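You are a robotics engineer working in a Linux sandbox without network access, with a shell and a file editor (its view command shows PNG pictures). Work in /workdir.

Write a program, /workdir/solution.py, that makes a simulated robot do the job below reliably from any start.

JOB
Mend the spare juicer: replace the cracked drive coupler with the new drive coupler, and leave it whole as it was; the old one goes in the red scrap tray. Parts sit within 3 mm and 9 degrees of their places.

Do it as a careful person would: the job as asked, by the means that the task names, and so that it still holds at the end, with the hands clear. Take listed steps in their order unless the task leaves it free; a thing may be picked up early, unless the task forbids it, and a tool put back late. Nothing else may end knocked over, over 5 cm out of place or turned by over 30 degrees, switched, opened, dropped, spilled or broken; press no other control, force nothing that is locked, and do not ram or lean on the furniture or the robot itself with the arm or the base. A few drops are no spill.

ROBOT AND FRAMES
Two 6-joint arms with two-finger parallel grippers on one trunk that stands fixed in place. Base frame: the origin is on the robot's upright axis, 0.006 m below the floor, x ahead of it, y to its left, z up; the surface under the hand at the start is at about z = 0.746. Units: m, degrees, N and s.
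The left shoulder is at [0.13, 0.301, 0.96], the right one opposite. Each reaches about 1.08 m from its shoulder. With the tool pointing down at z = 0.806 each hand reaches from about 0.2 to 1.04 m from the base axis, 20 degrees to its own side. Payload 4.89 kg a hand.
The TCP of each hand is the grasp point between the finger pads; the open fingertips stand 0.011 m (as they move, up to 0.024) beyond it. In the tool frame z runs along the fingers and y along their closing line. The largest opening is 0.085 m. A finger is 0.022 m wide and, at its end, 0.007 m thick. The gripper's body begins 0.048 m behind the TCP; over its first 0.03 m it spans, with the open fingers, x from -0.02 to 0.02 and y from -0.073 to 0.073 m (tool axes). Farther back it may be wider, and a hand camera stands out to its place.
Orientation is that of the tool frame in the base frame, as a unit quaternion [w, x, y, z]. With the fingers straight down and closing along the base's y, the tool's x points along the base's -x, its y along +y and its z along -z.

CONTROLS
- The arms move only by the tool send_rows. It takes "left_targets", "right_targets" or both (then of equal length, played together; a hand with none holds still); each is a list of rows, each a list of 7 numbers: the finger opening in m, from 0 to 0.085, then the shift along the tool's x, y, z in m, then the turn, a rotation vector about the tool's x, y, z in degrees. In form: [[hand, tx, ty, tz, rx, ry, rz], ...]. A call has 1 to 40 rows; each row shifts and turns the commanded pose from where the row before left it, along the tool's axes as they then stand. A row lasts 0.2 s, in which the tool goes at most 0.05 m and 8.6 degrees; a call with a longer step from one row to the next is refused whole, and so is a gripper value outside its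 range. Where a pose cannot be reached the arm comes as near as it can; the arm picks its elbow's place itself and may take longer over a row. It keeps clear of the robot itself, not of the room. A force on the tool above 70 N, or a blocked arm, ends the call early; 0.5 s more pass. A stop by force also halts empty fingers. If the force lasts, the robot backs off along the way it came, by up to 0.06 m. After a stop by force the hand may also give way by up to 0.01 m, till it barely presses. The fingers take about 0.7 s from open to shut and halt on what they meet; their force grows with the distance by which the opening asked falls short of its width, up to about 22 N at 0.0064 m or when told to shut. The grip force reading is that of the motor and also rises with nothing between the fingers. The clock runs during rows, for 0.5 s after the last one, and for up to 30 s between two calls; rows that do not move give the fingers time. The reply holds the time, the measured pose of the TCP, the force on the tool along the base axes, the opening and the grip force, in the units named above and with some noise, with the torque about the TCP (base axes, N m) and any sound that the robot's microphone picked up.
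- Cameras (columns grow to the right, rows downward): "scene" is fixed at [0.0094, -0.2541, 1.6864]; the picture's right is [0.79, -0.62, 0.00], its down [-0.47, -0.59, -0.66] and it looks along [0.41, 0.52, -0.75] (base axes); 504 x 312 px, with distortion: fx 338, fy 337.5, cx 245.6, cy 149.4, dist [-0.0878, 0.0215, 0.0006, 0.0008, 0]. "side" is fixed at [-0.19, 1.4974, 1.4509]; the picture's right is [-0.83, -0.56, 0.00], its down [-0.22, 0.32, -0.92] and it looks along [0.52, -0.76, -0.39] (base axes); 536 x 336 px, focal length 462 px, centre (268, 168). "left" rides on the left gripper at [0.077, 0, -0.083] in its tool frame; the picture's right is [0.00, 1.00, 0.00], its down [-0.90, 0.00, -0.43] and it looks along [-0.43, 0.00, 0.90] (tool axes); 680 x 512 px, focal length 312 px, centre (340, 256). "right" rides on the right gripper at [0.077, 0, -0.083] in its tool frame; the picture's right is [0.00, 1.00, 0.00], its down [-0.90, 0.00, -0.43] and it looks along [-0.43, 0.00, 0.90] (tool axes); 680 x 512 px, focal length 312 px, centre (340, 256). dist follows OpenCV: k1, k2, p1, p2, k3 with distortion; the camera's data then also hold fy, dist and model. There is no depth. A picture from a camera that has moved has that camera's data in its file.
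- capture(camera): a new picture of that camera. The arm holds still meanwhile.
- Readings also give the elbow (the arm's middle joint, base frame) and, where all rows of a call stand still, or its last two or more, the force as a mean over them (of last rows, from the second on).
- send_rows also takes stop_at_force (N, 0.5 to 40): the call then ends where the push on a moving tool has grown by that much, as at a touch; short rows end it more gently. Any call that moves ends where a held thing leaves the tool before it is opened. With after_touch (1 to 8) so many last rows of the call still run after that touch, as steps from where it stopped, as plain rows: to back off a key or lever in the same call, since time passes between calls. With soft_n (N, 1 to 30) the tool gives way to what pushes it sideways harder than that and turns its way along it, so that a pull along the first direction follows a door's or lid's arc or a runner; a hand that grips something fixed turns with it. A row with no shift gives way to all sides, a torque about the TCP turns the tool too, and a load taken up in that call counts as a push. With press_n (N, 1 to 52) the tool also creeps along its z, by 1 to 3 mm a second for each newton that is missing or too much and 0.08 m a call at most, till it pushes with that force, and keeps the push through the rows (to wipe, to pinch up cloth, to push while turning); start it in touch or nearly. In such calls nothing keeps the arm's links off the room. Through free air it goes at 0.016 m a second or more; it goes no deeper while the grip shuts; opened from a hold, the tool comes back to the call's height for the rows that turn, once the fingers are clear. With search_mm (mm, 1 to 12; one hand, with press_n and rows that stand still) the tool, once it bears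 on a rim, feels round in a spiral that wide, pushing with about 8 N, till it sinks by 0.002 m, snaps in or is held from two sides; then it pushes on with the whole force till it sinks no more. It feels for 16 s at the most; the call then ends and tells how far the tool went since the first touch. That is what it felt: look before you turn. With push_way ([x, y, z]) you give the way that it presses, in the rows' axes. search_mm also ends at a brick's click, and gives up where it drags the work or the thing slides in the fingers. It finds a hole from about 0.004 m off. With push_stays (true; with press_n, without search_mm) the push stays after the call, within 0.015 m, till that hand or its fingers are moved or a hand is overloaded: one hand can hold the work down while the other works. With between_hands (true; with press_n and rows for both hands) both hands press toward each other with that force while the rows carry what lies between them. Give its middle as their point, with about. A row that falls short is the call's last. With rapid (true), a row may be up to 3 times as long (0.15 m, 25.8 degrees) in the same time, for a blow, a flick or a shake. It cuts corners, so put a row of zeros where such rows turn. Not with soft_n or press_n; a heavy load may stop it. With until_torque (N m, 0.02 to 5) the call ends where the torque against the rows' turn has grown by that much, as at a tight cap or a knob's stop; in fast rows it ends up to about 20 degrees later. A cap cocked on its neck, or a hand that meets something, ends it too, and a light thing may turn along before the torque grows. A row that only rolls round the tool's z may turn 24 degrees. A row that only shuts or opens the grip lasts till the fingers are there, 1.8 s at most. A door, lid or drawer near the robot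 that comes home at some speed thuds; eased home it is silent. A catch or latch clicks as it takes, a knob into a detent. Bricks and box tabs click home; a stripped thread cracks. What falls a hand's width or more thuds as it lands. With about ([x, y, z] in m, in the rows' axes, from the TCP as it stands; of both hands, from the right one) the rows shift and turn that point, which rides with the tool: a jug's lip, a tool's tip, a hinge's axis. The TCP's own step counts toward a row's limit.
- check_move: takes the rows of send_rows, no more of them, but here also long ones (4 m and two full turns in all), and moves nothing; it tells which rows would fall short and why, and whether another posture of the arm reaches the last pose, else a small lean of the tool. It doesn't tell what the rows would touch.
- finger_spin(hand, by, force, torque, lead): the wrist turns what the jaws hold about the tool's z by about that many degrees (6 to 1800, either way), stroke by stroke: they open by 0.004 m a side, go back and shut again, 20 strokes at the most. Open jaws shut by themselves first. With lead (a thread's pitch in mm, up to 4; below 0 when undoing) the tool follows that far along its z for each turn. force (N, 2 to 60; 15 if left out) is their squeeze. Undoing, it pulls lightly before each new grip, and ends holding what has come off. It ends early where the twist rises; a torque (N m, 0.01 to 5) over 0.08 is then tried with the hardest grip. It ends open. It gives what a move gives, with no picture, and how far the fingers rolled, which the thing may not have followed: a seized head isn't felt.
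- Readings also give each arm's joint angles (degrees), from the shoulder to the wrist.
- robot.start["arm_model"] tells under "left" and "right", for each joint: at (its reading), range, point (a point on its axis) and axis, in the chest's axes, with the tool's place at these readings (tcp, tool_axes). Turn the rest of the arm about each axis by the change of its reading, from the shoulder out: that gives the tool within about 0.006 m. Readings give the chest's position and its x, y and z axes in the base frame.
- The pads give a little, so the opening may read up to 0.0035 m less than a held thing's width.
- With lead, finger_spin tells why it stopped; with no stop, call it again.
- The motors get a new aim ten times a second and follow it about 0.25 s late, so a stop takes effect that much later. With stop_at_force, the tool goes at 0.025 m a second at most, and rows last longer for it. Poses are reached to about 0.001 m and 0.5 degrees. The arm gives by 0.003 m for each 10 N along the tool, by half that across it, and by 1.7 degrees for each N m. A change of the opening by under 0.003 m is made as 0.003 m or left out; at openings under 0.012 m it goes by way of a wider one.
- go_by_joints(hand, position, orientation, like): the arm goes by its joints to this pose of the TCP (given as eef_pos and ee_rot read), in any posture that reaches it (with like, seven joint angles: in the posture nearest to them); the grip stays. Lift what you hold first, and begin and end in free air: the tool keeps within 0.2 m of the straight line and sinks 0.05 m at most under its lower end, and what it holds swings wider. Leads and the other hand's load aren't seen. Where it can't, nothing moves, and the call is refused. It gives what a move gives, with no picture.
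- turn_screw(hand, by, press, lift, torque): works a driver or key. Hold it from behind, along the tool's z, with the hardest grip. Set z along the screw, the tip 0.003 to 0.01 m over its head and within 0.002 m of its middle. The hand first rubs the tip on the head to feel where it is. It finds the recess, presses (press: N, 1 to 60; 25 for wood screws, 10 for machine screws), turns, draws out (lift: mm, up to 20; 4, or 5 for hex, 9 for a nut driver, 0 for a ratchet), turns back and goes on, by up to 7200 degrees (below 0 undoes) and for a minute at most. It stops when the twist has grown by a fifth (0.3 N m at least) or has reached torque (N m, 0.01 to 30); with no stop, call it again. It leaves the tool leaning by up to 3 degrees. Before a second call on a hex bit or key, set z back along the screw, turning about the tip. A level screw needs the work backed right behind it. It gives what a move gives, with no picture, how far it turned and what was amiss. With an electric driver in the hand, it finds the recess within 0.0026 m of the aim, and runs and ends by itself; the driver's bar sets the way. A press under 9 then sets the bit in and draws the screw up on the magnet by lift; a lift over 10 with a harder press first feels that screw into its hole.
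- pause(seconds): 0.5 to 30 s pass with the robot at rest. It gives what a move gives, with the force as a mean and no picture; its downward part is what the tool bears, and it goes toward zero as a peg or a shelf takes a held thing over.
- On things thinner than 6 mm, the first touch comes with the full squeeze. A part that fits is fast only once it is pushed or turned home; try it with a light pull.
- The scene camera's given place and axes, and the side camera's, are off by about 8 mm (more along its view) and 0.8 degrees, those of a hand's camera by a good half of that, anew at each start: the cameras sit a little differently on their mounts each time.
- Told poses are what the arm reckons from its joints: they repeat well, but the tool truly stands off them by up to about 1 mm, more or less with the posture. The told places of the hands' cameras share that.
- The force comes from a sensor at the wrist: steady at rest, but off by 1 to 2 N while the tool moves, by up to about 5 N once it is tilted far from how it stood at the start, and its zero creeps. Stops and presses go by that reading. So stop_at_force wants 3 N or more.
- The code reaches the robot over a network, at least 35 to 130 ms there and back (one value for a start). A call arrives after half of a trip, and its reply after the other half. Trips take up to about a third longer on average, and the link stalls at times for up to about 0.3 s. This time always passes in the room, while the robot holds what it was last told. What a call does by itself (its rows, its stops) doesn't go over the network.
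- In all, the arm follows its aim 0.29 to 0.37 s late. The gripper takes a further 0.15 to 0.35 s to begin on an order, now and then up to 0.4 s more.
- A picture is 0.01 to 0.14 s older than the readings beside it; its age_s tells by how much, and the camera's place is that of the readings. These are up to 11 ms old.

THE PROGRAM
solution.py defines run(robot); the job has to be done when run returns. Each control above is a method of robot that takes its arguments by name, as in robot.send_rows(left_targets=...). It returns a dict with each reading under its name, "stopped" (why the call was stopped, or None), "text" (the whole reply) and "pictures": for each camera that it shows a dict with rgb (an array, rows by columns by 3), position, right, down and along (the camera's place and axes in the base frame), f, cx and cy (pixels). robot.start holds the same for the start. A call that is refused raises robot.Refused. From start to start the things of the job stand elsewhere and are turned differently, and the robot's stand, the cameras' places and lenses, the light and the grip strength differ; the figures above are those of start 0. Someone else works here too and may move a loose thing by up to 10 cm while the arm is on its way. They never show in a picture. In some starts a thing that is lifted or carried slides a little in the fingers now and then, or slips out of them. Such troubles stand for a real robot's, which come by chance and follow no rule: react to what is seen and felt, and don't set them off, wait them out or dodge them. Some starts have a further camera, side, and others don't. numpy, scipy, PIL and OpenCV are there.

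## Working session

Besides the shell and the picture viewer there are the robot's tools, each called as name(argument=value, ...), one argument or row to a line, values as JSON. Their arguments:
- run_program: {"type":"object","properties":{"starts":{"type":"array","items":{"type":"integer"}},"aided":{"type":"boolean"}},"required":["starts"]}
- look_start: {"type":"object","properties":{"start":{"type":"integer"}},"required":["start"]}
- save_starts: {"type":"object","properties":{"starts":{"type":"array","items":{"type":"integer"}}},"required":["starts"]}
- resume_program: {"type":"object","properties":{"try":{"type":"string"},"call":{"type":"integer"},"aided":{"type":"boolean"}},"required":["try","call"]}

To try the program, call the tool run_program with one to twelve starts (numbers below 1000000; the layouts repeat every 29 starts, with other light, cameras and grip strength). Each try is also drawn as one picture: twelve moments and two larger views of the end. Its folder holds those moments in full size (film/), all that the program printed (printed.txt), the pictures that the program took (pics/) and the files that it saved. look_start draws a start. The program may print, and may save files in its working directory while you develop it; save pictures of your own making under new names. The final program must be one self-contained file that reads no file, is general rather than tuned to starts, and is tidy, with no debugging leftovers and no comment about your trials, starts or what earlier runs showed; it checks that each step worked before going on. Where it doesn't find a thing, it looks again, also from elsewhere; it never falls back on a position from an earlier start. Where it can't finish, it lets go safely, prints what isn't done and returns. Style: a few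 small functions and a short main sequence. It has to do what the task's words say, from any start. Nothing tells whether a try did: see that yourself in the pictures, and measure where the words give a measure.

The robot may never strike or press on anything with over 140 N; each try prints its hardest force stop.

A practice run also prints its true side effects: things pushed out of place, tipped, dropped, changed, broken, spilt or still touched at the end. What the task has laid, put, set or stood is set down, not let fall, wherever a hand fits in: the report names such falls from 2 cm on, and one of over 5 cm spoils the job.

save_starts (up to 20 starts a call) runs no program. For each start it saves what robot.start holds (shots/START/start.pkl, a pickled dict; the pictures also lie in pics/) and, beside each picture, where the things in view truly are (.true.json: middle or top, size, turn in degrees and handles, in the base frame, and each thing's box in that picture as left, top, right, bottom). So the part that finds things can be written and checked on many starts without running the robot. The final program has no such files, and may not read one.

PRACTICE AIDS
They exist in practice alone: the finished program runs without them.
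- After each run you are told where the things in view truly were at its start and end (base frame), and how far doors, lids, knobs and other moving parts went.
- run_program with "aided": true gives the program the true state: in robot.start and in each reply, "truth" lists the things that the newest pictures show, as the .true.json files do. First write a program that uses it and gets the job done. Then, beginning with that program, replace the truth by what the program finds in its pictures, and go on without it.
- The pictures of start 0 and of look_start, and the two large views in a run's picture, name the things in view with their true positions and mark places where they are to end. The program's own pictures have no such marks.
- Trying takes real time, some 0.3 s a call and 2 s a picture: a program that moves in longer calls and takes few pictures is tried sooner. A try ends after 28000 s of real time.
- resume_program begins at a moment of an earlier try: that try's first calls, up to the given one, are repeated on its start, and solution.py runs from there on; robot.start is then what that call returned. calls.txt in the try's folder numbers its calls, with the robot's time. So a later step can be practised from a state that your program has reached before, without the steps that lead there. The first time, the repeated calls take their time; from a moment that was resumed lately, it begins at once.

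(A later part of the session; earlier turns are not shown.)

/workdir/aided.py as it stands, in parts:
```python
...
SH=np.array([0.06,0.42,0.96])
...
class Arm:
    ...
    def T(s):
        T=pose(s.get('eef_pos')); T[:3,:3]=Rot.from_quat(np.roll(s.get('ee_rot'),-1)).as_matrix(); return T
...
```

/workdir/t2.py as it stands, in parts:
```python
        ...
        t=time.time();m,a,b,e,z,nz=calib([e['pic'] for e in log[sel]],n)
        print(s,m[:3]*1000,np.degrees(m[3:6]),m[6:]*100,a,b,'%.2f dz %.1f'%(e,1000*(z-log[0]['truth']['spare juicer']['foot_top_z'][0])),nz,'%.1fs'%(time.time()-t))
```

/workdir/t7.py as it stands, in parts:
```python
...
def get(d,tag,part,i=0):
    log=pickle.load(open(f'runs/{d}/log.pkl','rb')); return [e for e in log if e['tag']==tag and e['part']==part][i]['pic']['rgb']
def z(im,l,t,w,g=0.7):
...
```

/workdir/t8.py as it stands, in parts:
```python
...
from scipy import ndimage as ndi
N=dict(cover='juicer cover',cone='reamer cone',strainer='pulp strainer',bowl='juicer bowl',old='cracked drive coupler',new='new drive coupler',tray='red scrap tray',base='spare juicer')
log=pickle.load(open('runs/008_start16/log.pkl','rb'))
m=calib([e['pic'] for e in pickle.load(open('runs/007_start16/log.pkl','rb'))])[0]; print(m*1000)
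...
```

View /workdir/pics/m.png

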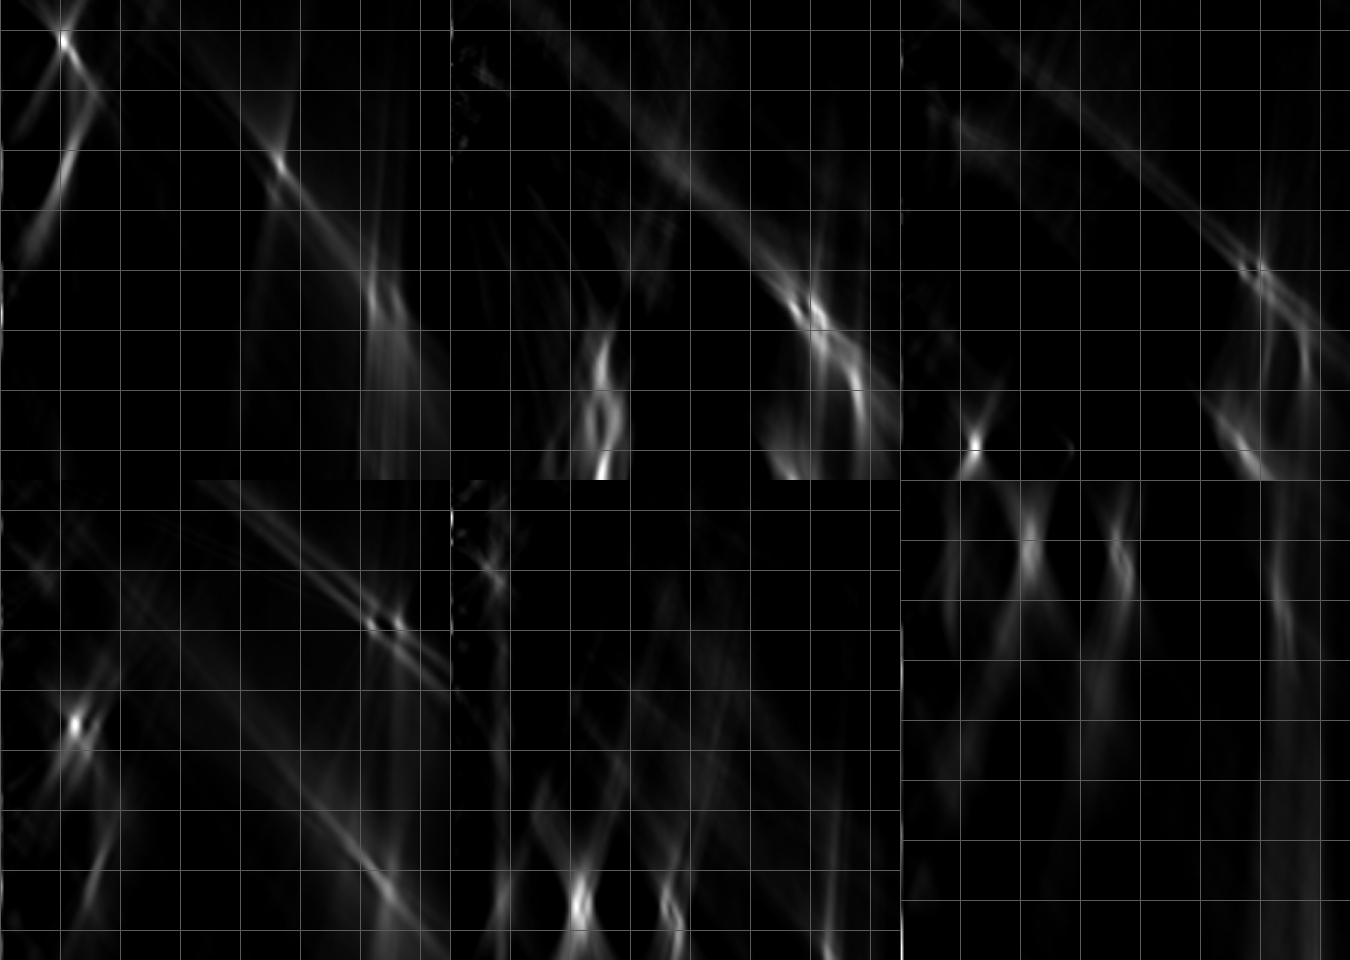

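```bash
mkdir -p /workdir/src && cd /workdir && cat > src/a_geo.py <<'E'
"""Mend the spare juicer: take it apart, swap the drive coupler and build it up again."""
from collections import namedtuple
from itertools import product

import cv2
import numpy as np
from numpy.linalg import inv, norm
from scipy import ndimage
from scipy.optimize import least_squares
from scipy.spatial.transform import Rotation


class Failed(Exception):
    """The job cannot go on."""


class Missed(Exception):
    """A step did not work and may be tried again."""


# ---------------------------------------------------------------- poses (4 x 4; metres, degrees)

def shift(x=0.0, y=0.0, z=0.0):
    pose = np.eye(4)
    pose[:3, 3] = x, y, z
    return pose


def turn(x=0.0, y=0.0, z=0.0):
    pose = np.eye(4)
    pose[:3, :3] = cv2.Rodrigues(np.radians([x, y, z]))[0]
    return pose


def apply(pose, points):
    return points @ pose[:3, :3].T + pose[:3, 3]


def unit(vectors):
    return vectors / (norm(vectors, axis=-1, keepdims=True) + 1e-12)


def wrap(angle, period=360):
    return (angle + period / 2) % period - period / 2


def heading(vector):
    return np.degrees(np.arctan2(vector[1], vector[0]))


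def tilt(pose):
    return np.degrees(np.arccos(np.clip(pose[2, 2], -1, 1)))


def split(pose):
    """A pose as x, y, z, its lean about the base's x and y, and its yaw."""
    lean = tilt(pose) * unit(np.array([-pose[1, 2], pose[0, 2]]))
    return np.r_[pose[:3, 3], lean, heading((turn(*-lean) @ pose)[:, 0])]


def join(values):
    return shift(*values[:3]) @ turn(*values[3:5]) @ turn(z=values[5])


def yaw(pose):
    return split(pose)[5]


E
cat > src/b_shape.py <<'E'
# ---------------------------------------------------------------- what the parts look like

class Shape:
    """A turned profile (radius, height) plus blocks (x, x, y, y, z, z), given in mm; x points to the spout."""

    def __init__(self, profile, blocks=()):
        self.profile = np.array(profile) / 1000
        self.blocks = np.reshape(blocks, (-1, 3, 2)) / 1000
        self.radius, self.height = self.profile.max(0)
        self.height = max([self.height, *self.blocks[:, 2, 1]])
        section = cv2.fillPoly(np.zeros((256, 256), np.uint8), [np.int32(self.profile * 2000 + (0, 8))], 1)
        self.section = cv2.erode(section, np.ones((3, 3))) > 0
        self.creases = np.concatenate([*self.circles(), *self.block_edges()])

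    def circles(self):
        sides = unit(np.diff(self.profile, axis=0))
        for (r, z), bend in zip(self.profile[1:], (sides[1:] * sides[:-1]).sum(1)):
            if bend < 0.85:
                a = np.linspace(0, 2 * np.pi, int(20 + 1000 * r), endpoint=False)
                yield np.c_[r * np.cos(a), r * np.sin(a), z + 0 * a, -np.sin(a), np.cos(a), 0 * a]

    def block_edges(self):
        for block in self.blocks:
            for a, b in product(np.array(list(product(*block))), repeat=2):
                if np.count_nonzero(b - a) == 1 and (b - a).sum() > 0.005:
                    points = np.linspace(a, b, int(norm(b - a) / 0.0025) + 2)[1:-1]
                    yield np.c_[points, 0 * points + unit(b - a)]

    def outlines(self, eye):
        for a, b in zip(self.profile, self.profile[1:]):
            if b[1] - a[1] > 0.004:
                r, z = np.linspace(a, b, int(norm(b - a) / 0.0025) + 2)[1:-1].T
                slope = (b[0] - a[0]) / (b[1] - a[1])
                cos = (r + slope * (eye[2] - z)) / norm(eye[:2])
                for side in (-1, 1):
                    angle = np.arctan2(eye[1], eye[0]) + side * np.arccos(np.clip(cos, -1, 1))
                    c, s = np.cos(angle), np.sin(angle)
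                    yield np.c_[r * c, r * s, z, slope * c, slope * s, 1 + 0 * z][abs(cos) < 0.9]

    def edges(self, eye):
        """Points and directions of the edges that may show from the eye."""
        return np.hsplit(np.concatenate([self.creases, *self.outlines(eye)]), 2)

    def holds(self, points):
        x, y, z = np.moveaxis(points, -1, 0)
        inside = self.section[tuple(np.clip([z * 2000 + 8, np.hypot(x, y) * 2000], 0, 255).astype(int))]
        for block in self.blocks:
            inside |= ((points > block[:, 0] + 0.0002) & (points < block[:, 1] - 0.0002)).all(-1)
        return inside


E
cat > dims.py <<'E'
import json,os
D=dict(bR=69.5,bZ=84,bT=63.2,ro=36.5,ro2=36.5,ri=22.3,rz=101,lx0=50,lx1=61,ly0=10.3,ly1=15.3,lz=99.4,sh=3.6,
 cR=20.6,cz=7.2,cp=7.4,ct=62.1,
 wR=66.4,wi=62.1,wz=54.3,wf=13.1,to=16.1,ti=12.5,tz=37.6,wb=0.0,sx=95.5,so=9.6,si=7.1,sz0=8.1,sz1=24.2,szf=11,
 fR=67.9,fz0=15.8,fz1=18.6,so2=60.2,si2=57.1,sz=33.7,sf=3.8,hr=12.5,
 nR=25.3,nz=16.6,nb=0.,n1=23.5,n2=21.1,n3=15.2,n4=7.5,
 vR=66.8,vi=62.6,vz=28.1,vt=46.5,vh=51.1,kr=11.2,kr2=11.2,kz=71.2)
if os.path.exists('dims.json'): D.update(json.load(open('dims.json')))
def specs(D):
    globals().update(D)
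    cp=([(0,0),(cR,0),(cR,cz),(0,cz)],[(-cp,cp,-cp,cp,cz,ct)])
    return dict(
     base=([(0,0),(bR,0),(bR,bZ),(bT,93.6),(ro2,93.6),(ro,rz),(ri,rz),(ri,93.6),(0,93.6)],[(lx0,lx1,ly0,ly1,93.6,lz),(lx0,lx1,-ly1,-ly0,93.6,lz),(-sh,sh,-sh,sh,93.6,114.2)]),
     old=cp,new=cp,
     bowl=([(40,wb),(wR,wb),(wR,wz),(wi,wz),(wi,wf),(to,wf),(to,tz),(ti,tz),(ti,9),(40,9)],[(66,sx,si,so,sz0,sz1),(66,sx,-so,-si,sz0,sz1),(66,sx,-si,si,sz0,szf)]),
     strainer=([(hr,0),(so2,0),(so2,fz0),(fR,fz0),(fR,fz1),(so2,fz1),(so2,sz),(si2,sz),(si2,sf),(hr,sf),(hr,0)],[]),
     cone=([(0,nb),(nR,nb),(nR,nz),(n1,nz),(n2,28.1),(n3,40.1),(n4,50.1),(0,54.3)],[]),
     cover=([(0,0),(vR,0),(vR,vz),(vt,vh),(kr2,vh),(kr,kz),(0,kz)],[]))
E
cat > src/d_view.py <<'E'
# ---------------------------------------------------------------- seeing

def fingertip(opening):
    """How far the fingertips stand beyond the TCP."""
    return np.interp(opening, [0, 0.03, 0.05, 0.07, 0.085], [0.024, 0.0235, 0.0205, 0.016, 0.011])


class View:
    """A picture of the left hand's camera."""

    def __init__(self, picture, hand, opening):
        self.told = shift(*picture['position'])
        self.told[:3, :3] = np.transpose([picture['right'], picture['down'], picture['along']])
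        self.focal, self.centre = picture['f'], np.array([picture['cx'], picture['cy']]) - 0.5
        self.hand, self.opening = hand, opening
        rgb = np.float32(picture['rgb'])
        self.tone = cv2.GaussianBlur(np.sqrt(rgb + 20), (0, 0), 0.8)
        self.log = np.log(cv2.GaussianBlur(rgb, (0, 0), 1.2) + 12)
        slope = (cv2.Sobel(self.tone, -1, 1, 0) + 1j * cv2.Sobel(self.tone, -1, 0, 1)) / 8
        doubled = (slope ** 2).sum(2)
        doubled /= abs(doubled) + 0.15
        self.grain = np.dstack([doubled.real, doubled.imag])

    def in_fingers(self, points):
        x, y, z = np.moveaxis(apply(inv(self.hand), points), -1, 0)
        back, out = z + fingertip(self.opening), abs(y) - self.opening / 2
        return ((back > -0.002) & (abs(x) < 0.013 + 0.15 * back) & (out < 0.011 + 0.7 * back)
                & (out > -0.001 - np.maximum(back - 0.045, 0)))


def sample(image, pixels):
    return cv2.remap(image, np.float32(pixels), None, cv2.INTER_LINEAR)


def nearest_edges(view, pixels, normals, reach):
    """Offset along each normal to the likeliest edge of the picture, and its weight."""
    steps = np.arange(-reach - 1.5, reach + 1.6, 0.5)
    line = sample(view.tone, pixels[:, None] + steps[:, None] * normals[:, None])
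    slope = norm(line[:, 2:] - line[:, :-2], axis=2)
    before, peak, after = slope[:, :-2], slope[:, 1:-1], slope[:, 2:]
    offset = steps[2:-2] + 0.25 * (after - before) / (abs(2 * peak - before - after) + 1e-6)
    weight = (peak > before) * (peak >= after) * peak ** 2 / (peak ** 2 + 0.3)
    best = np.arange(len(pixels)), (weight * np.exp(-(steps[2:-2] / reach) ** 2)).argmax(1)
    return offset[best], weight[best]


class Scene:
    """Where the parts are thought to be, how big they are and how the camera sits on its mount."""

    def __init__(self):
        self.poses, self.scale, self.mount = {}, 1.04, np.eye(4)

    def project(self, view, points):
        local = apply(inv(view.told @ self.mount), points)
        return view.centre + view.focal * local[..., :2] / np.maximum(local[..., 2:], 0.001)

    def visible(self, view, points):
        eye = (view.told @ self.mount)[:3, 3]
        rays = points[:, None] + unit(eye - points)[:, None] * np.arange(0.0015, 0.13, 0.002)[:, None]
        hidden = view.in_fingers(eye + unit(points - eye)[:, None] * np.minimum(
            np.arange(0.06, 0.16, 0.005), norm(points - eye, axis=1)[:, None])[..., None]).any(1)
        for name, pose in self.poses.items():
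            if name != 'cover' and norm(pose[:2, 3] - points.mean(0)[:2]) < 0.15:
                hidden |= SHAPES[name].holds(apply(inv(pose), rays) / self.scale).any(1)
        return ~hidden & (abs(self.project(view, points) - view.centre) < view.centre - 6).all(1)

    def edges(self, view, names):
        """The visible edges of these parts, each as two close points in the base frame."""
        found = []
        for name in names:
            pose = self.poses[name]
            points, along = SHAPES[name].edges((inv(pose) @ view.told @ self.mount)[:3, 3] / self.scale)
            pairs = apply(pose, np.stack([points, points + 0.001 * along]) * self.scale)
            found.append(pairs[:, self.visible(view, pairs[0])])
        return np.concatenate(found, 1)

    def trace(self, view, edges):
        """Pixels and normals of edges in the picture."""
        pixels, ahead = self.project(view, edges)
        return pixels, unit(ahead - pixels)[..., ::-1] * (1, -1)

    def match(self, view, edges, offsets, blur):
        """How well the edges, shifted by each offset, agree with those of the picture (up to 1)."""
        pixels, normals = self.trace(view, edges[:, None] + offsets[:, None])
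        grain = sample(cv2.GaussianBlur(view.grain, (0, 0), blur), pixels)
        u, v = np.moveaxis(normals, -1, 0)
        return (grain[..., 0] * (u * u - v * v) + grain[..., 1] * 2 * u * v).mean(1)

    def fit(self, views, names, freedom, reaches=(5, 3, 2, 2)):
        """Move the named parts as one until their edges lie on those of the pictures.

        freedom holds the expected errors of x, y, z and of the turns about them; then, for a
        calibration, those of the scale and of the camera's mount.
        """
        freedom = np.r_[freedom, np.zeros(13 - len(freedom))]
        poses, scale, mount = dict(self.poses), self.scale, self.mount
        pivot = shift(*poses[names[0]][:3, 3])

        def adopt(guess):
            change = np.zeros(13)
            change[freedom > 0] = guess * freedom[freedom > 0]
            grow = np.diag([1 + change[6]] * 3 + [1])
            motion = shift(*change[:3]) @ pivot @ turn(*change[3:6]) @ grow @ inv(pivot)
            self.poses.update({name: motion @ poses[name] @ inv(grow) for name in names})
            self.scale, self.mount = scale * grow[0, 0], mount @ shift(*change[7:10]) @ turn(*change[10:])
            return motion

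        def errors(guess):
            motion = adopt(guess)
            misses = [weight * np.arcsinh(2 * ((self.project(view, apply(motion, points)) - seen) * normals).sum(1))
                      for view, points, seen, normals, weight in pairs]
            return np.concatenate([*misses, 2 * guess])

        guess = np.zeros(np.count_nonzero(freedom))
        for reach in reaches:
            back, pairs = inv(adopt(guess)), []
            for view in views:
                edges = self.edges(view, names)
                if edges.size:
                    pixels, normals = self.trace(view, edges)
                    offset, weight = nearest_edges(view, pixels, normals, reach)
                    pairs.append((view, apply(back, edges[0]), pixels + offset[:, None] * normals, normals, weight))
            guess = least_squares(errors, guess, max_nfev=8).x
        adopt(guess)


E
cat > vis.py <<'E'
import pickle,dims,time
exec(open('src/a_geo.py').read()); exec(open('src/b_shape.py').read()); exec(open('src/d_view.py').read())
np.set_printoptions(precision=2,suppress=True,linewidth=200)
SHAPES={k:Shape(*v) for k,v in dims.specs(dims.D).items()}
N=dict(cover='juicer cover',cone='reamer cone',strainer='pulp strainer',bowl='juicer bowl',old='cracked drive coupler',new='new drive coupler',tray='red scrap tray',base='spare juicer')
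SEAT=dict(base=0,old=0.0936,bowl=0.0936,strainer=0.1321,cone=0.1376,cover=0.1507)
FLIP=np.diag([1.,-1,-1,1])
def true(e,k):
    t=e['truth'][N[k]]; return shift(*t['centre'])@turn(z=t['yaw']-90)@shift(-0.0145*e['s'] if k=='bowl' else 0,0,-t['size'][2]/2)
def load(d):
    return pickle.load(open(f'runs/{d}/log.pkl','rb'))
def view(e): return View(e['pic'],e['T']@FLIP,e['opening'])
def draw(sc,v,rgb,names,size=500,pad=12):
    px=sc.project(v,sc.edges(v,names)[0])
    if not len(px): px=np.array([[0,0],[680,512.]])
    c=(px.min(0)+px.max(0))/2; w=np.ptp(px,axis=0).max()+2*pad; k=size/w
    M=np.array([[k,0,size/2-k*c[0]],[0,k,size/2-k*c[1]]])
    im=cv2.warpAffine((255*(rgb/255.)**0.7).astype(np.uint8),M,(size,size),flags=cv2.INTER_CUBIC)
    for p in px@M[:,:2].T+M[:,2]: cv2.circle(im,tuple(np.int32(np.round(p*16))),14,(0,255,0),-1,cv2.LINE_AA,4)
    return im
def sheet(ims,cols=4,f='pics/m.png'):
    ims=ims+[ims[0]*0]*(-len(ims)%cols); cv2.imwrite(f,np.vstack([np.hstack(ims[i:i+cols]) for i in range(0,len(ims),cols)])[...,::-1])
E
cat > t9.py <<'E'
from vis import *
from t2 import calib
log=load('008_start16'); sc=Scene(); sc.scale=log[0]['s']; J=true(log[0],'base')
sc.poses={k:J@shift(z=h*sc.scale) for k,h in SEAT.items()}
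V=[view(e) for e in log[:8]]
t=time.time()
sc.fit(V,['base','strainer','bowl'],[.01,.01,.01,0,0,5,.03]+[.01]*3+[.6]*3,(8,5,3,2,2))
print(time.time()-t,sc.scale/log[0]['s'],split(sc.mount)*[1e3,1e3,1e3,1,1,1],split(inv(J)@sc.poses['base'])*[1e3,1e3,1e3,1,1,1])
ims=[draw(sc,V[i],log[i]['pic']['rgb'],list(sc.poses)) for i in (1,4,5)]+[draw(sc,V[7],log[7]['pic']['rgb'],['cover'])]
del sc.poses['cover']
for k in ('cone','strainer','bowl','old'):
    e=[e for e in log if e['tag']=='look' and e['part']==k][0]; ims.append(draw(sc,view(e),e['pic']['rgb'],list(sc.poses))); del sc.poses[k]
sheet(ims)
E
python3 t9.py
```

```text
Traceback (most recent call last):
  File "/workdir/t9.py", line 1, in <module>
    from vis import *
  File "/workdir/vis.py", line 4, in <module>
    SHAPES={k:Shape(*v) for k,v in dims.specs(dims.D).items()}
                                   ~~~~~~~~~~^^^^^^^^
  File "/workdir/dims.py", line 11, in specs
    cp=([(0,0),(cR,0),(cR,cz),(0,cz)],[(-cp,cp,-cp,cp,cz,ct)])
                                         ^^
UnboundLocalError: cannot access local variable 'cp' where it is not associated with a value
```

View /workdir/pics/m.png

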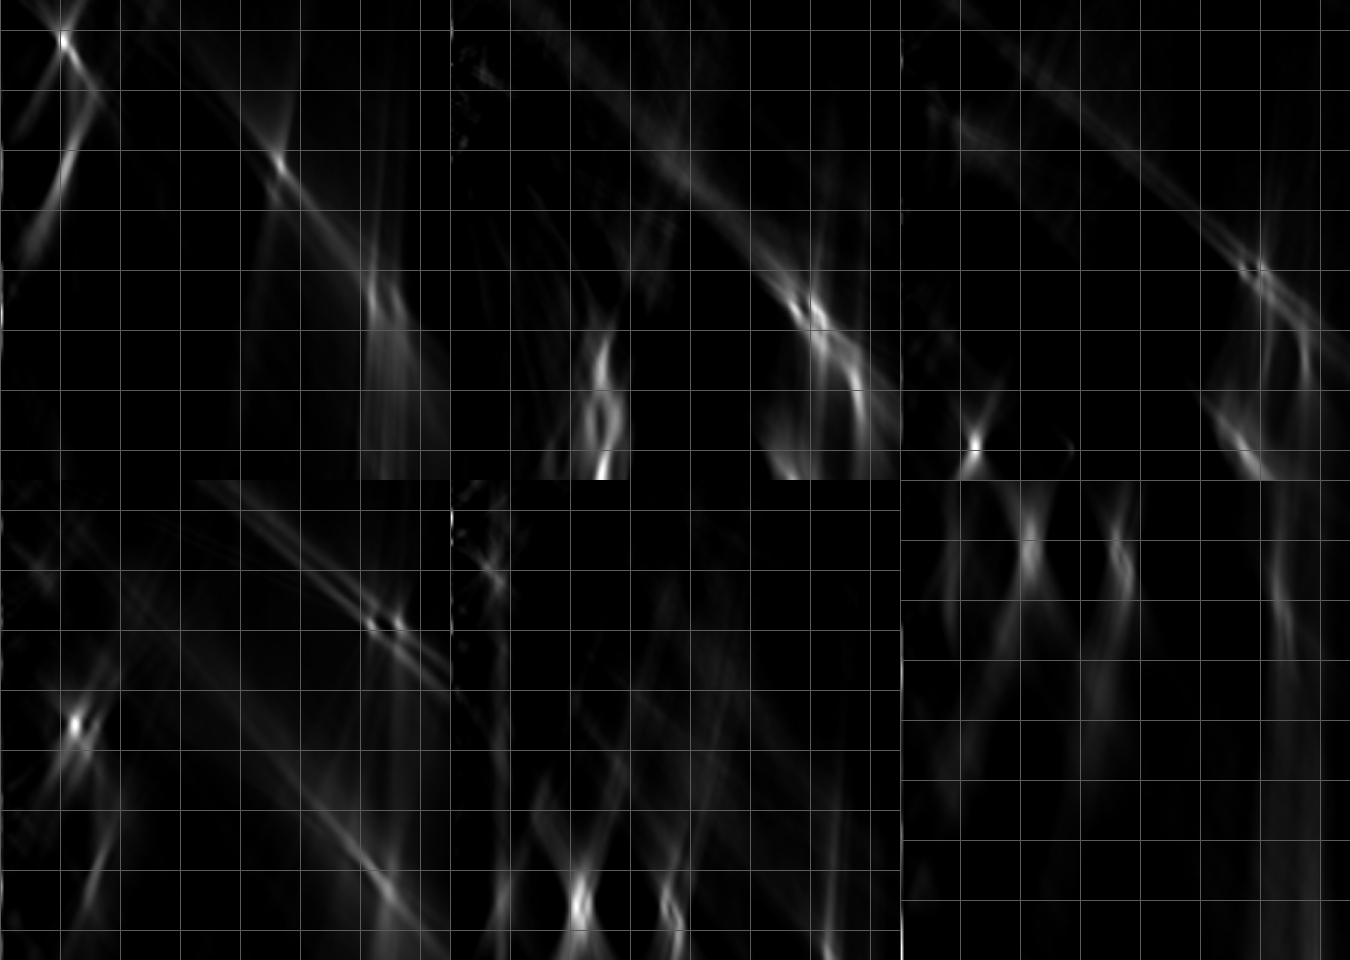

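```bash
cd /workdir && sed -i 's/    cp=(\[(0,0)/    cpl=([(0,0)/; s/old=cp,new=cp/old=cpl,new=cpl/' dims.py && rm pics/m.png && python3 t9.py
```

```text
1.719269037246704 0.9971407299128848 [-0.88 -2.76 -2.98 -0.21 -0.1   0.42] [ 0.69  0.9  -0.6  -0.    0.   -0.09]
```

View /workdir/pics/m.png

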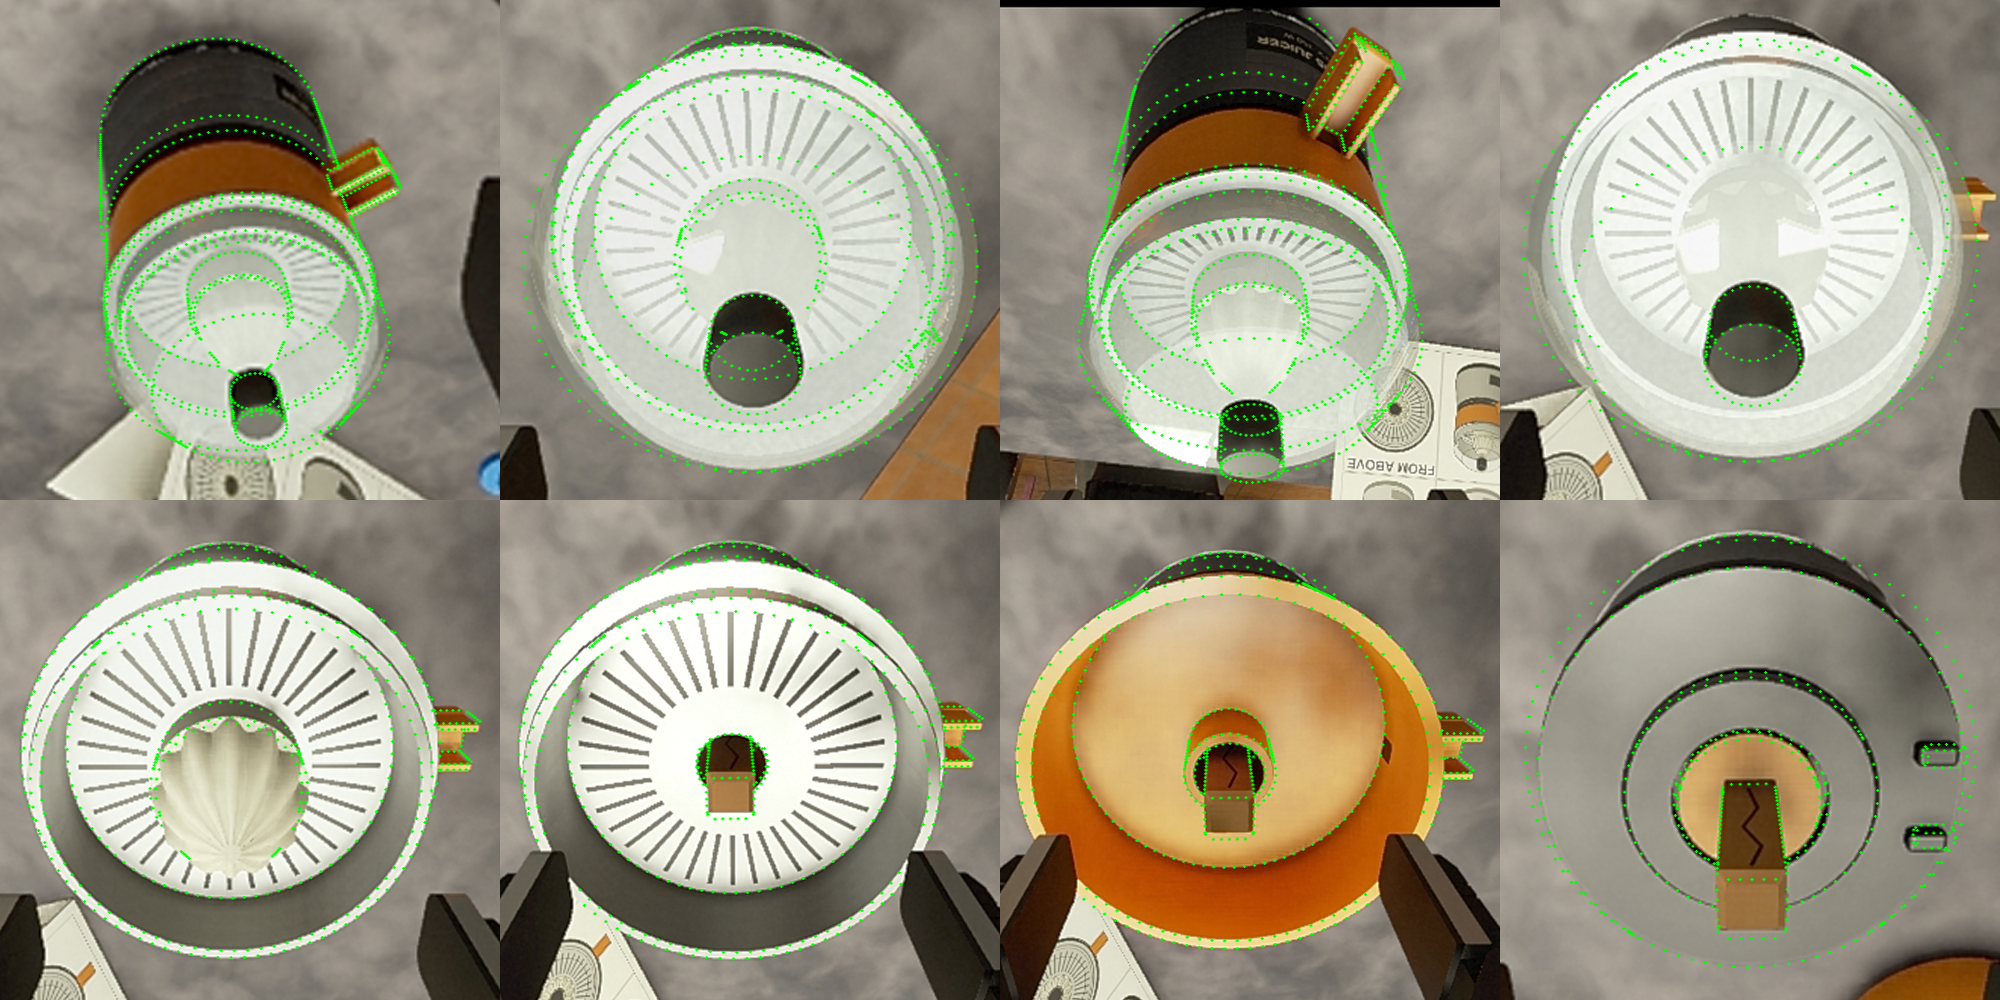

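```bash
cd /workdir && python3 - <<'E'
import re
s=open('dims.py').read()
s=s.replace("bR=69.5,bZ=84,bT=63.2","bR=69.5,bZ=10,bT=63.2").replace("ct=62.1","ct=59").replace("lx0=50,lx1=61,ly0=10.3,ly1=15.3","lx0=49,lx1=61,ly0=10.3,ly1=16.3")
s=s.replace("(0,0),(bR,0),(bR,bZ),(bT,93.6)","(0,bZ),(bR,bZ),(bT,93.6)").replace("bZ=10","bZ=5").replace("vR=66.8,vi=62.6","vR=66.8,vi=65.8").replace("(vR,vz)","(vi,vz)")
open('dims.py','w').write(s)
s=open('src/d_view.py').read()
s=s.replace("def visible(self, view, points):","def visible(self, view, points, owner):").replace("if name != 'cover' and norm","if name in (owner, *OPAQUE) and norm").replace("self.visible(view, pairs[0])","self.visible(view, pairs[0], name)")
s=s.replace("if name in (owner, *OPAQUE) and","if (name == owner or name != 'cover') and")
open('src/d_view.py','w').write(s)
E
cat > fitdims.py <<'E'
from vis import *
import json,sys
runs=sys.argv[2:]
S=[]
for d in runs:
    log=load(d); sc=Scene(); sc.scale=s=log[0]['s']; J=true(log[4],'base'); J[2,3]=log[0]['z0']
    sc.poses={k:J@shift(z=h*sc.scale) for k,h in SEAT.items()}
    V=[view(e) for e in log[:8]]
    g=np.arange(-.014,.0141,.001); off=np.array([(a,b,0) for a in g for b in g])
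    v=V[4]; o=off[sc.match(v,sc.edges(v,['strainer','bowl']),off@v.told[:3,:3].T,1.5).argmax()]; sc.mount=shift(*-o)
    sc.fit(V,['base','strainer','bowl'],[.002,.002,.002,0,0,5,.01]+[.01]*3+[.6]*3,(8,5,3,2,2))
    items=[(v,['base','strainer','bowl','cone','old'],['base','strainer','bowl'],None) for v in V]
    left=['cone','strainer','bowl','old','base']
    for k in left[:4]:
        for e in [e for e in log if e['tag']=='look' and e['part']==k][:1]:
            if norm((true(e,k)-J)[:2,3])<.0012 and e['truth'][N['base']]['centre']==log[4]['truth'][N['base']]['centre']: items.append((view(e),list(left),[k,'base'] if k!='bowl' else [k,'base','old'],None))
        left=left[1:]
    for e in log:
        k=e['part']
        if e['tag'] in('left','look') and k in('cover','cone','new','bowl','strainer') and abs(true(e,k)[2,3]-J[2,3])<.002 and e['truth'][N[k]]['tilt']<1:
            items.append((view(e),[k],[k],true(e,k)))
    for it in items: del it[0].log,it[0].grain
    x=np.r_[(sc.poses['base']-J)[:3,3],wrap(yaw(sc.poses['base'])-yaw(J)),sc.scale/s-1,split(sc.mount),np.zeros(3*len(items))]
    S.append(dict(d=d,J=J,s=s,items=items,x=x))
def setup(st,x,i):
    v,occ,names,P=st['items'][i]; sc=Scene(); sc.scale=st['s']*(1+x[4]); sc.mount=join(x[5:11])
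    if P is None: J=shift(*x[:3])@st['J']@turn(z=x[3]); sc.poses={k:J@shift(z=SEAT[k]*sc.scale) for k in occ}
    else: q=x[11+3*i:14+3*i]; sc.poses={names[0]:shift(q[0],q[1],st['J'][2,3]+x[2]-P[2,3])@P@turn(z=q[2])}
    return sc
def pts(sc,v,k,SH,eye):
    p,a=SH[k].edges(eye); return apply(sc.poses[k],np.stack([p,p+.001*a])*sc.scale)
D=dict(dims.D); keys=list(D); D0=np.array([D[k] for k in keys])
for it in range(int(sys.argv[1])):
    sp=dims.specs(D); SHAPES.update({k:Shape(*v) for k,v in sp.items()})
    PS=[{k:Shape(*v) for k,v in dims.specs({**D,q:D[q]+1e-4}).items() if v!=sp[k]} for q in keys]
    n=len(keys); A=np.eye(n)*4; b=np.zeros(n); keep=[]; stat={}
    for st in S:
        x=st['x']; m=len(x); sig=np.r_[[.0005]*3,.5,.003,[.01]*3,[.6]*3,[.001,.001,1]*len(st['items'])]
        H=np.zeros((n+m,n+m)); g=np.zeros(n+m); H[n:,n:]+=np.diag(9/sig**2); g[n:]+=9*x/sig**2
        for i,(v,occ,names,P) in enumerate(st['items']):
            sc=setup(st,x,i)
            for k in names:
                eye=(inv(sc.poses[k])@v.told@sc.mount)[:3,3]/sc.scale
                E=pts(sc,v,k,SHAPES,eye); vis=sc.visible(v,E[0],k)
                if vis.sum()<5: continue
                px,nr=sc.trace(v,E[:,vis]); off,w=nearest_edges(v,px,nr,4 if it<2 and not dims.os.path.exists('dims.json') else 2.5); w=w/np.sqrt(1+(off/.5)**2)/.4
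                Jm=np.zeros((len(px),n+m))
                for j,sh in enumerate(PS):
                    if k in sh:
                        q=pts(sc,v,k,sh,eye)[0]
                        if len(q)==len(vis): Jm[:,j]=((sc.project(v,q[vis])-px)*nr).sum(1)/1e-4
                for j in [*range(11),*range(11+3*i,14+3*i)]:
                    y=x.copy(); y[j]+=1e-5; s2=setup(st,y,i); Jm[:,n+j]=((s2.project(v,pts(s2,v,k,SHAPES,eye)[0,vis])-px)*nr).sum(1)/1e-5
                Jm[:,:n][abs(Jm[:,:n])>20]=0
                Jm*=w[:,None]; H+=Jm.T@Jm; g-=Jm.T@(w*off); stat.setdefault(k,[]).extend(abs(off[w>.5]))
        Hi=inv(H[n:,n:]); A+=H[:n,:n]-H[:n,n:]@Hi@H[n:,:n]; b+=g[:n]-H[:n,n:]@Hi@g[n:]; keep.append((Hi,H[n:,:n],g[n:]))
    dd=-1.3*np.linalg.solve(A,b)
    for st,(Hi,B,g) in zip(S,keep): st['x']=st['x']-Hi@(g+B@dd)
    for q,d in zip(keys,dd): D[q]+=d
    print(it,abs(dd).max().round(2),{k:round(float(np.median(v)),2) for k,v in stat.items()})
print({k:round(float(v),1) for k,v in D.items()}); json.dump(D,open('dims.json','w'))
for st in S: print(st['d'],st['x'][:11]*[1e3,1e3,1e3,1,100,1e3,1e3,1e3,1,1,1])
pickle.dump({st['d']:st['x'][:11] for st in S},open('cal.pkl','wb'))
E
time python3 fitdims.py 10 008_start16 009_start{0,7,8,10,17,19,21,109,142,213}
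```

```text
0 2.03 {'base': 0.53, 'strainer': 0.39, 'bowl': 0.65, 'cone': 0.67, 'old': 0.5, 'cover': 0.75, 'new': 0.74}
1 1.05 {'base': 0.4, 'strainer': 0.32, 'bowl': 0.59, 'cone': 0.49, 'old': 0.41, 'cover': 0.48, 'new': 0.37}
2 0.49 {'base': 0.36, 'strainer': 0.29, 'bowl': 0.53, 'cone': 0.42, 'old': 0.39, 'cover': 0.32, 'new': 0.29}
3 0.44 {'base': 0.35, 'strainer': 0.28, 'bowl': 0.51, 'cone': 0.44, 'old': 0.39, 'cover': 0.29, 'new': 0.29}
4 0.26 {'base': 0.33, 'strainer': 0.28, 'bowl': 0.51, 'cone': 0.34, 'old': 0.38, 'cover': 0.26, 'new': 0.29}
5 0.09 {'base': 0.33, 'strainer': 0.27, 'bowl': 0.52, 'cone': 0.26, 'old': 0.38, 'cover': 0.24, 'new': 0.28}
6 0.11 {'base': 0.33, 'strainer': 0.27, 'bowl': 0.52, 'cone': 0.27, 'old': 0.38, 'cover': 0.23, 'new': 0.27}
7 0.08 {'base': 0.33, 'strainer': 0.27, 'bowl': 0.52, 'cone': 0.27, 'old': 0.38, 'cover': 0.23, 'new': 0.27}
8 0.06 {'base': 0.33, 'strainer': 0.27, 'bowl': 0.52, 'cone': 0.26, 'old': 0.38, 'cover': 0.23, 'new': 0.26}
9 0.06 {'base': 0.33, 'strainer': 0.27, 'bowl': 0.52, 'cone': 0.26, 'old': 0.38, 'cover': 0.23, 'new': 0.27}
{'bR': 69.2, 'bZ': 3.7, 'bT': 62.8, 'ro': 35.6, 'ro2': 37.4, 'ri': 22.8, 'rz': 101.5, 'lx0': 49.1, 'lx1': 58.5, 'ly0': 10.9, 'ly1': 16.2, 'lz': 101.1, 'sh': 3.6, 'cR': 20.7, 'cz': 7.2, 'cp': 7.4, 'ct': 60.6, 'wR': 66.8, 'wi': 61.9, 'wz': 54.1, 'wf': 13.6, 'to': 15.9, 'ti': 12.4, 'tz': 37.0, 'wb': -1.9, 'sx': 94.7, 'so': 9.3, 'si': 6.8, 'sz0': 8.8, 'sz1': 25.5, 'szf': 11.6, 'fR': 67.7, 'fz0': 17.7, 'fz1': 17.7, 'so2': 60.5, 'si2': 57.2, 'sz': 33.4, 'sf': 3.7, 'hr': 12.4, 'nR': 25.4, 'nz': 19.2, 'nb': 0.5, 'n1': 25.5, 'n2': 23.4, 'n3': 17.4, 'n4': 7.5, 'vR': 66.4, 'vi': 66.4, 'vz': 27.9, 'vt': 47.0, 'vh': 49.9, 'kr': 10.5, 'kr2': 11.1, 'kz': 70.5}
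008_start16 [-1.06 -0.05 -0.53 -0.05  0.09 -0.69 -3.1  -3.76 -0.34 -0.13  0.44]
009_start0 [-0.28 -0.2   0.44  0.29  0.06  7.01  1.38  2.14 -0.37  0.06 -0.23]
009_start7 [-0.32 -0.11  0.17  0.07  0.08  2.14 -4.03  5.74 -0.06 -0.18 -0.25]
009_start8 [ 0.01 -0.42 -0.13  0.2   0.18  6.47 -5.02 -7.82 -0.41 -0.59 -0.27]
009_start10 [ 0.25 -0.66  0.41  0.07 -0.17  3.87 -4.55 11.59  0.2  -0.04  0.19]
009_start17 [-0.27  0.19  0.83  0.36  0.06 -0.32 -2.19 -8.02 -0.09  0.19  0.41]
009_start19 [ 0.04  0.43  0.15 -0.07 -0.03  2.74 -2.22  3.64 -0.08 -0.03 -0.66]
009_start21 [ 0.61 -0.1   0.    0.46  0.08  6.22  1.67 -2.72 -0.23 -0.24  0.23]
009_start109 [-0.15 -0.27  0.12 -0.42 -0.05 -1.97 -5.77 -7.33  0.13  0.16  0.15]
009_start142 [ 0.1  -0.09  0.43 -0.24  0.02  2.03 -1.18 -3.11 -0.21 -0.45 -0.35]
009_start213 [ 0.84 -0.62  0.17  0.1   0.02  4.12  0.97 -3.41  0.14 -0.1   0.2 ]
real	1m26.393s
user	2m31.864s
sys	0m0.776s
```

```bash
cd /workdir && cat > t10.py <<'E'
from vis import *
d='008_start16'; log=load(d); x=pickle.load(open('cal.pkl','rb'))[d]
sc=Scene(); sc.scale=log[0]['s']*(1+x[4]); sc.mount=join(x[5:]); J=true(log[4],'base'); J[2,3]=log[0]['z0']; J=shift(*x[:3])@J@turn(z=x[3])
sc.poses={k:J@shift(z=h*sc.scale) for k,h in SEAT.items()}
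ims=[draw(sc,view(log[5]),log[5]['pic']['rgb'],['bowl','base'])]
for k in('cover','cone','strainer','bowl'): del sc.poses[k]
e=[e for e in log if e['tag']=='look' and e['part']=='old'][0]; ims.append(draw(sc,view(e),e['pic']['rgb'],list(sc.poses)))
for tag,k,i in [('look','cone',1),('look','cover',1),('look','new',1),('held','new',-1),('held','cone',1),('held','cover',1),('held','bowl',-1),('held','strainer',-1),('held','cover',-1),('down','new',-1)]:
    e=[e for e in log if e['tag']==tag and e['part']==k][i]; T=true(e,k); sc.poses={k:T}; v=view(e)
    sc.fit([v],[k],[.002,.002,.002,2,2,3]); print(tag,k,split(inv(T)@sc.poses[k])*[1e3,1e3,1e3,1,1,1],sc.match(v,sc.edges(v,[k]),np.zeros((1,3)),.7))
    ims.append(draw(sc,v,e['pic']['rgb'],[k]))
sheet(ims)
E
python3 t10.py
```

```text
look cone [ 0.4   0.81 -0.12  0.01 -0.4   0.  ] [0.57]
look cover [ 1.39  0.39 -0.73 -0.01 -0.51 -0.  ] [0.67]
look new [ 0.22 -0.69 -0.57  0.37  0.09 -0.65] [0.84]
held new [-0.02 -0.78 -1.27 -0.09  0.46  0.21] [0.81]
held cone [-0.19  1.6  -0.98  1.61 -0.05 -0.  ] [0.62]
held cover [ 0.53  1.85 -1.08  0.67 -0.59  0.  ] [0.66]
held bowl [-0.89  0.52 -0.06  0.85  1.65 -0.02] [0.63]
held strainer [-0.3   0.86 -0.2   0.15  0.37  0.38] [0.69]
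held cover [ 0.23  0.29 -0.32 -0.05 -0.55  0.  ] [0.49]
down new [ 0.32 -0.88 -0.75  0.55  1.04  0.56] [0.72]
```

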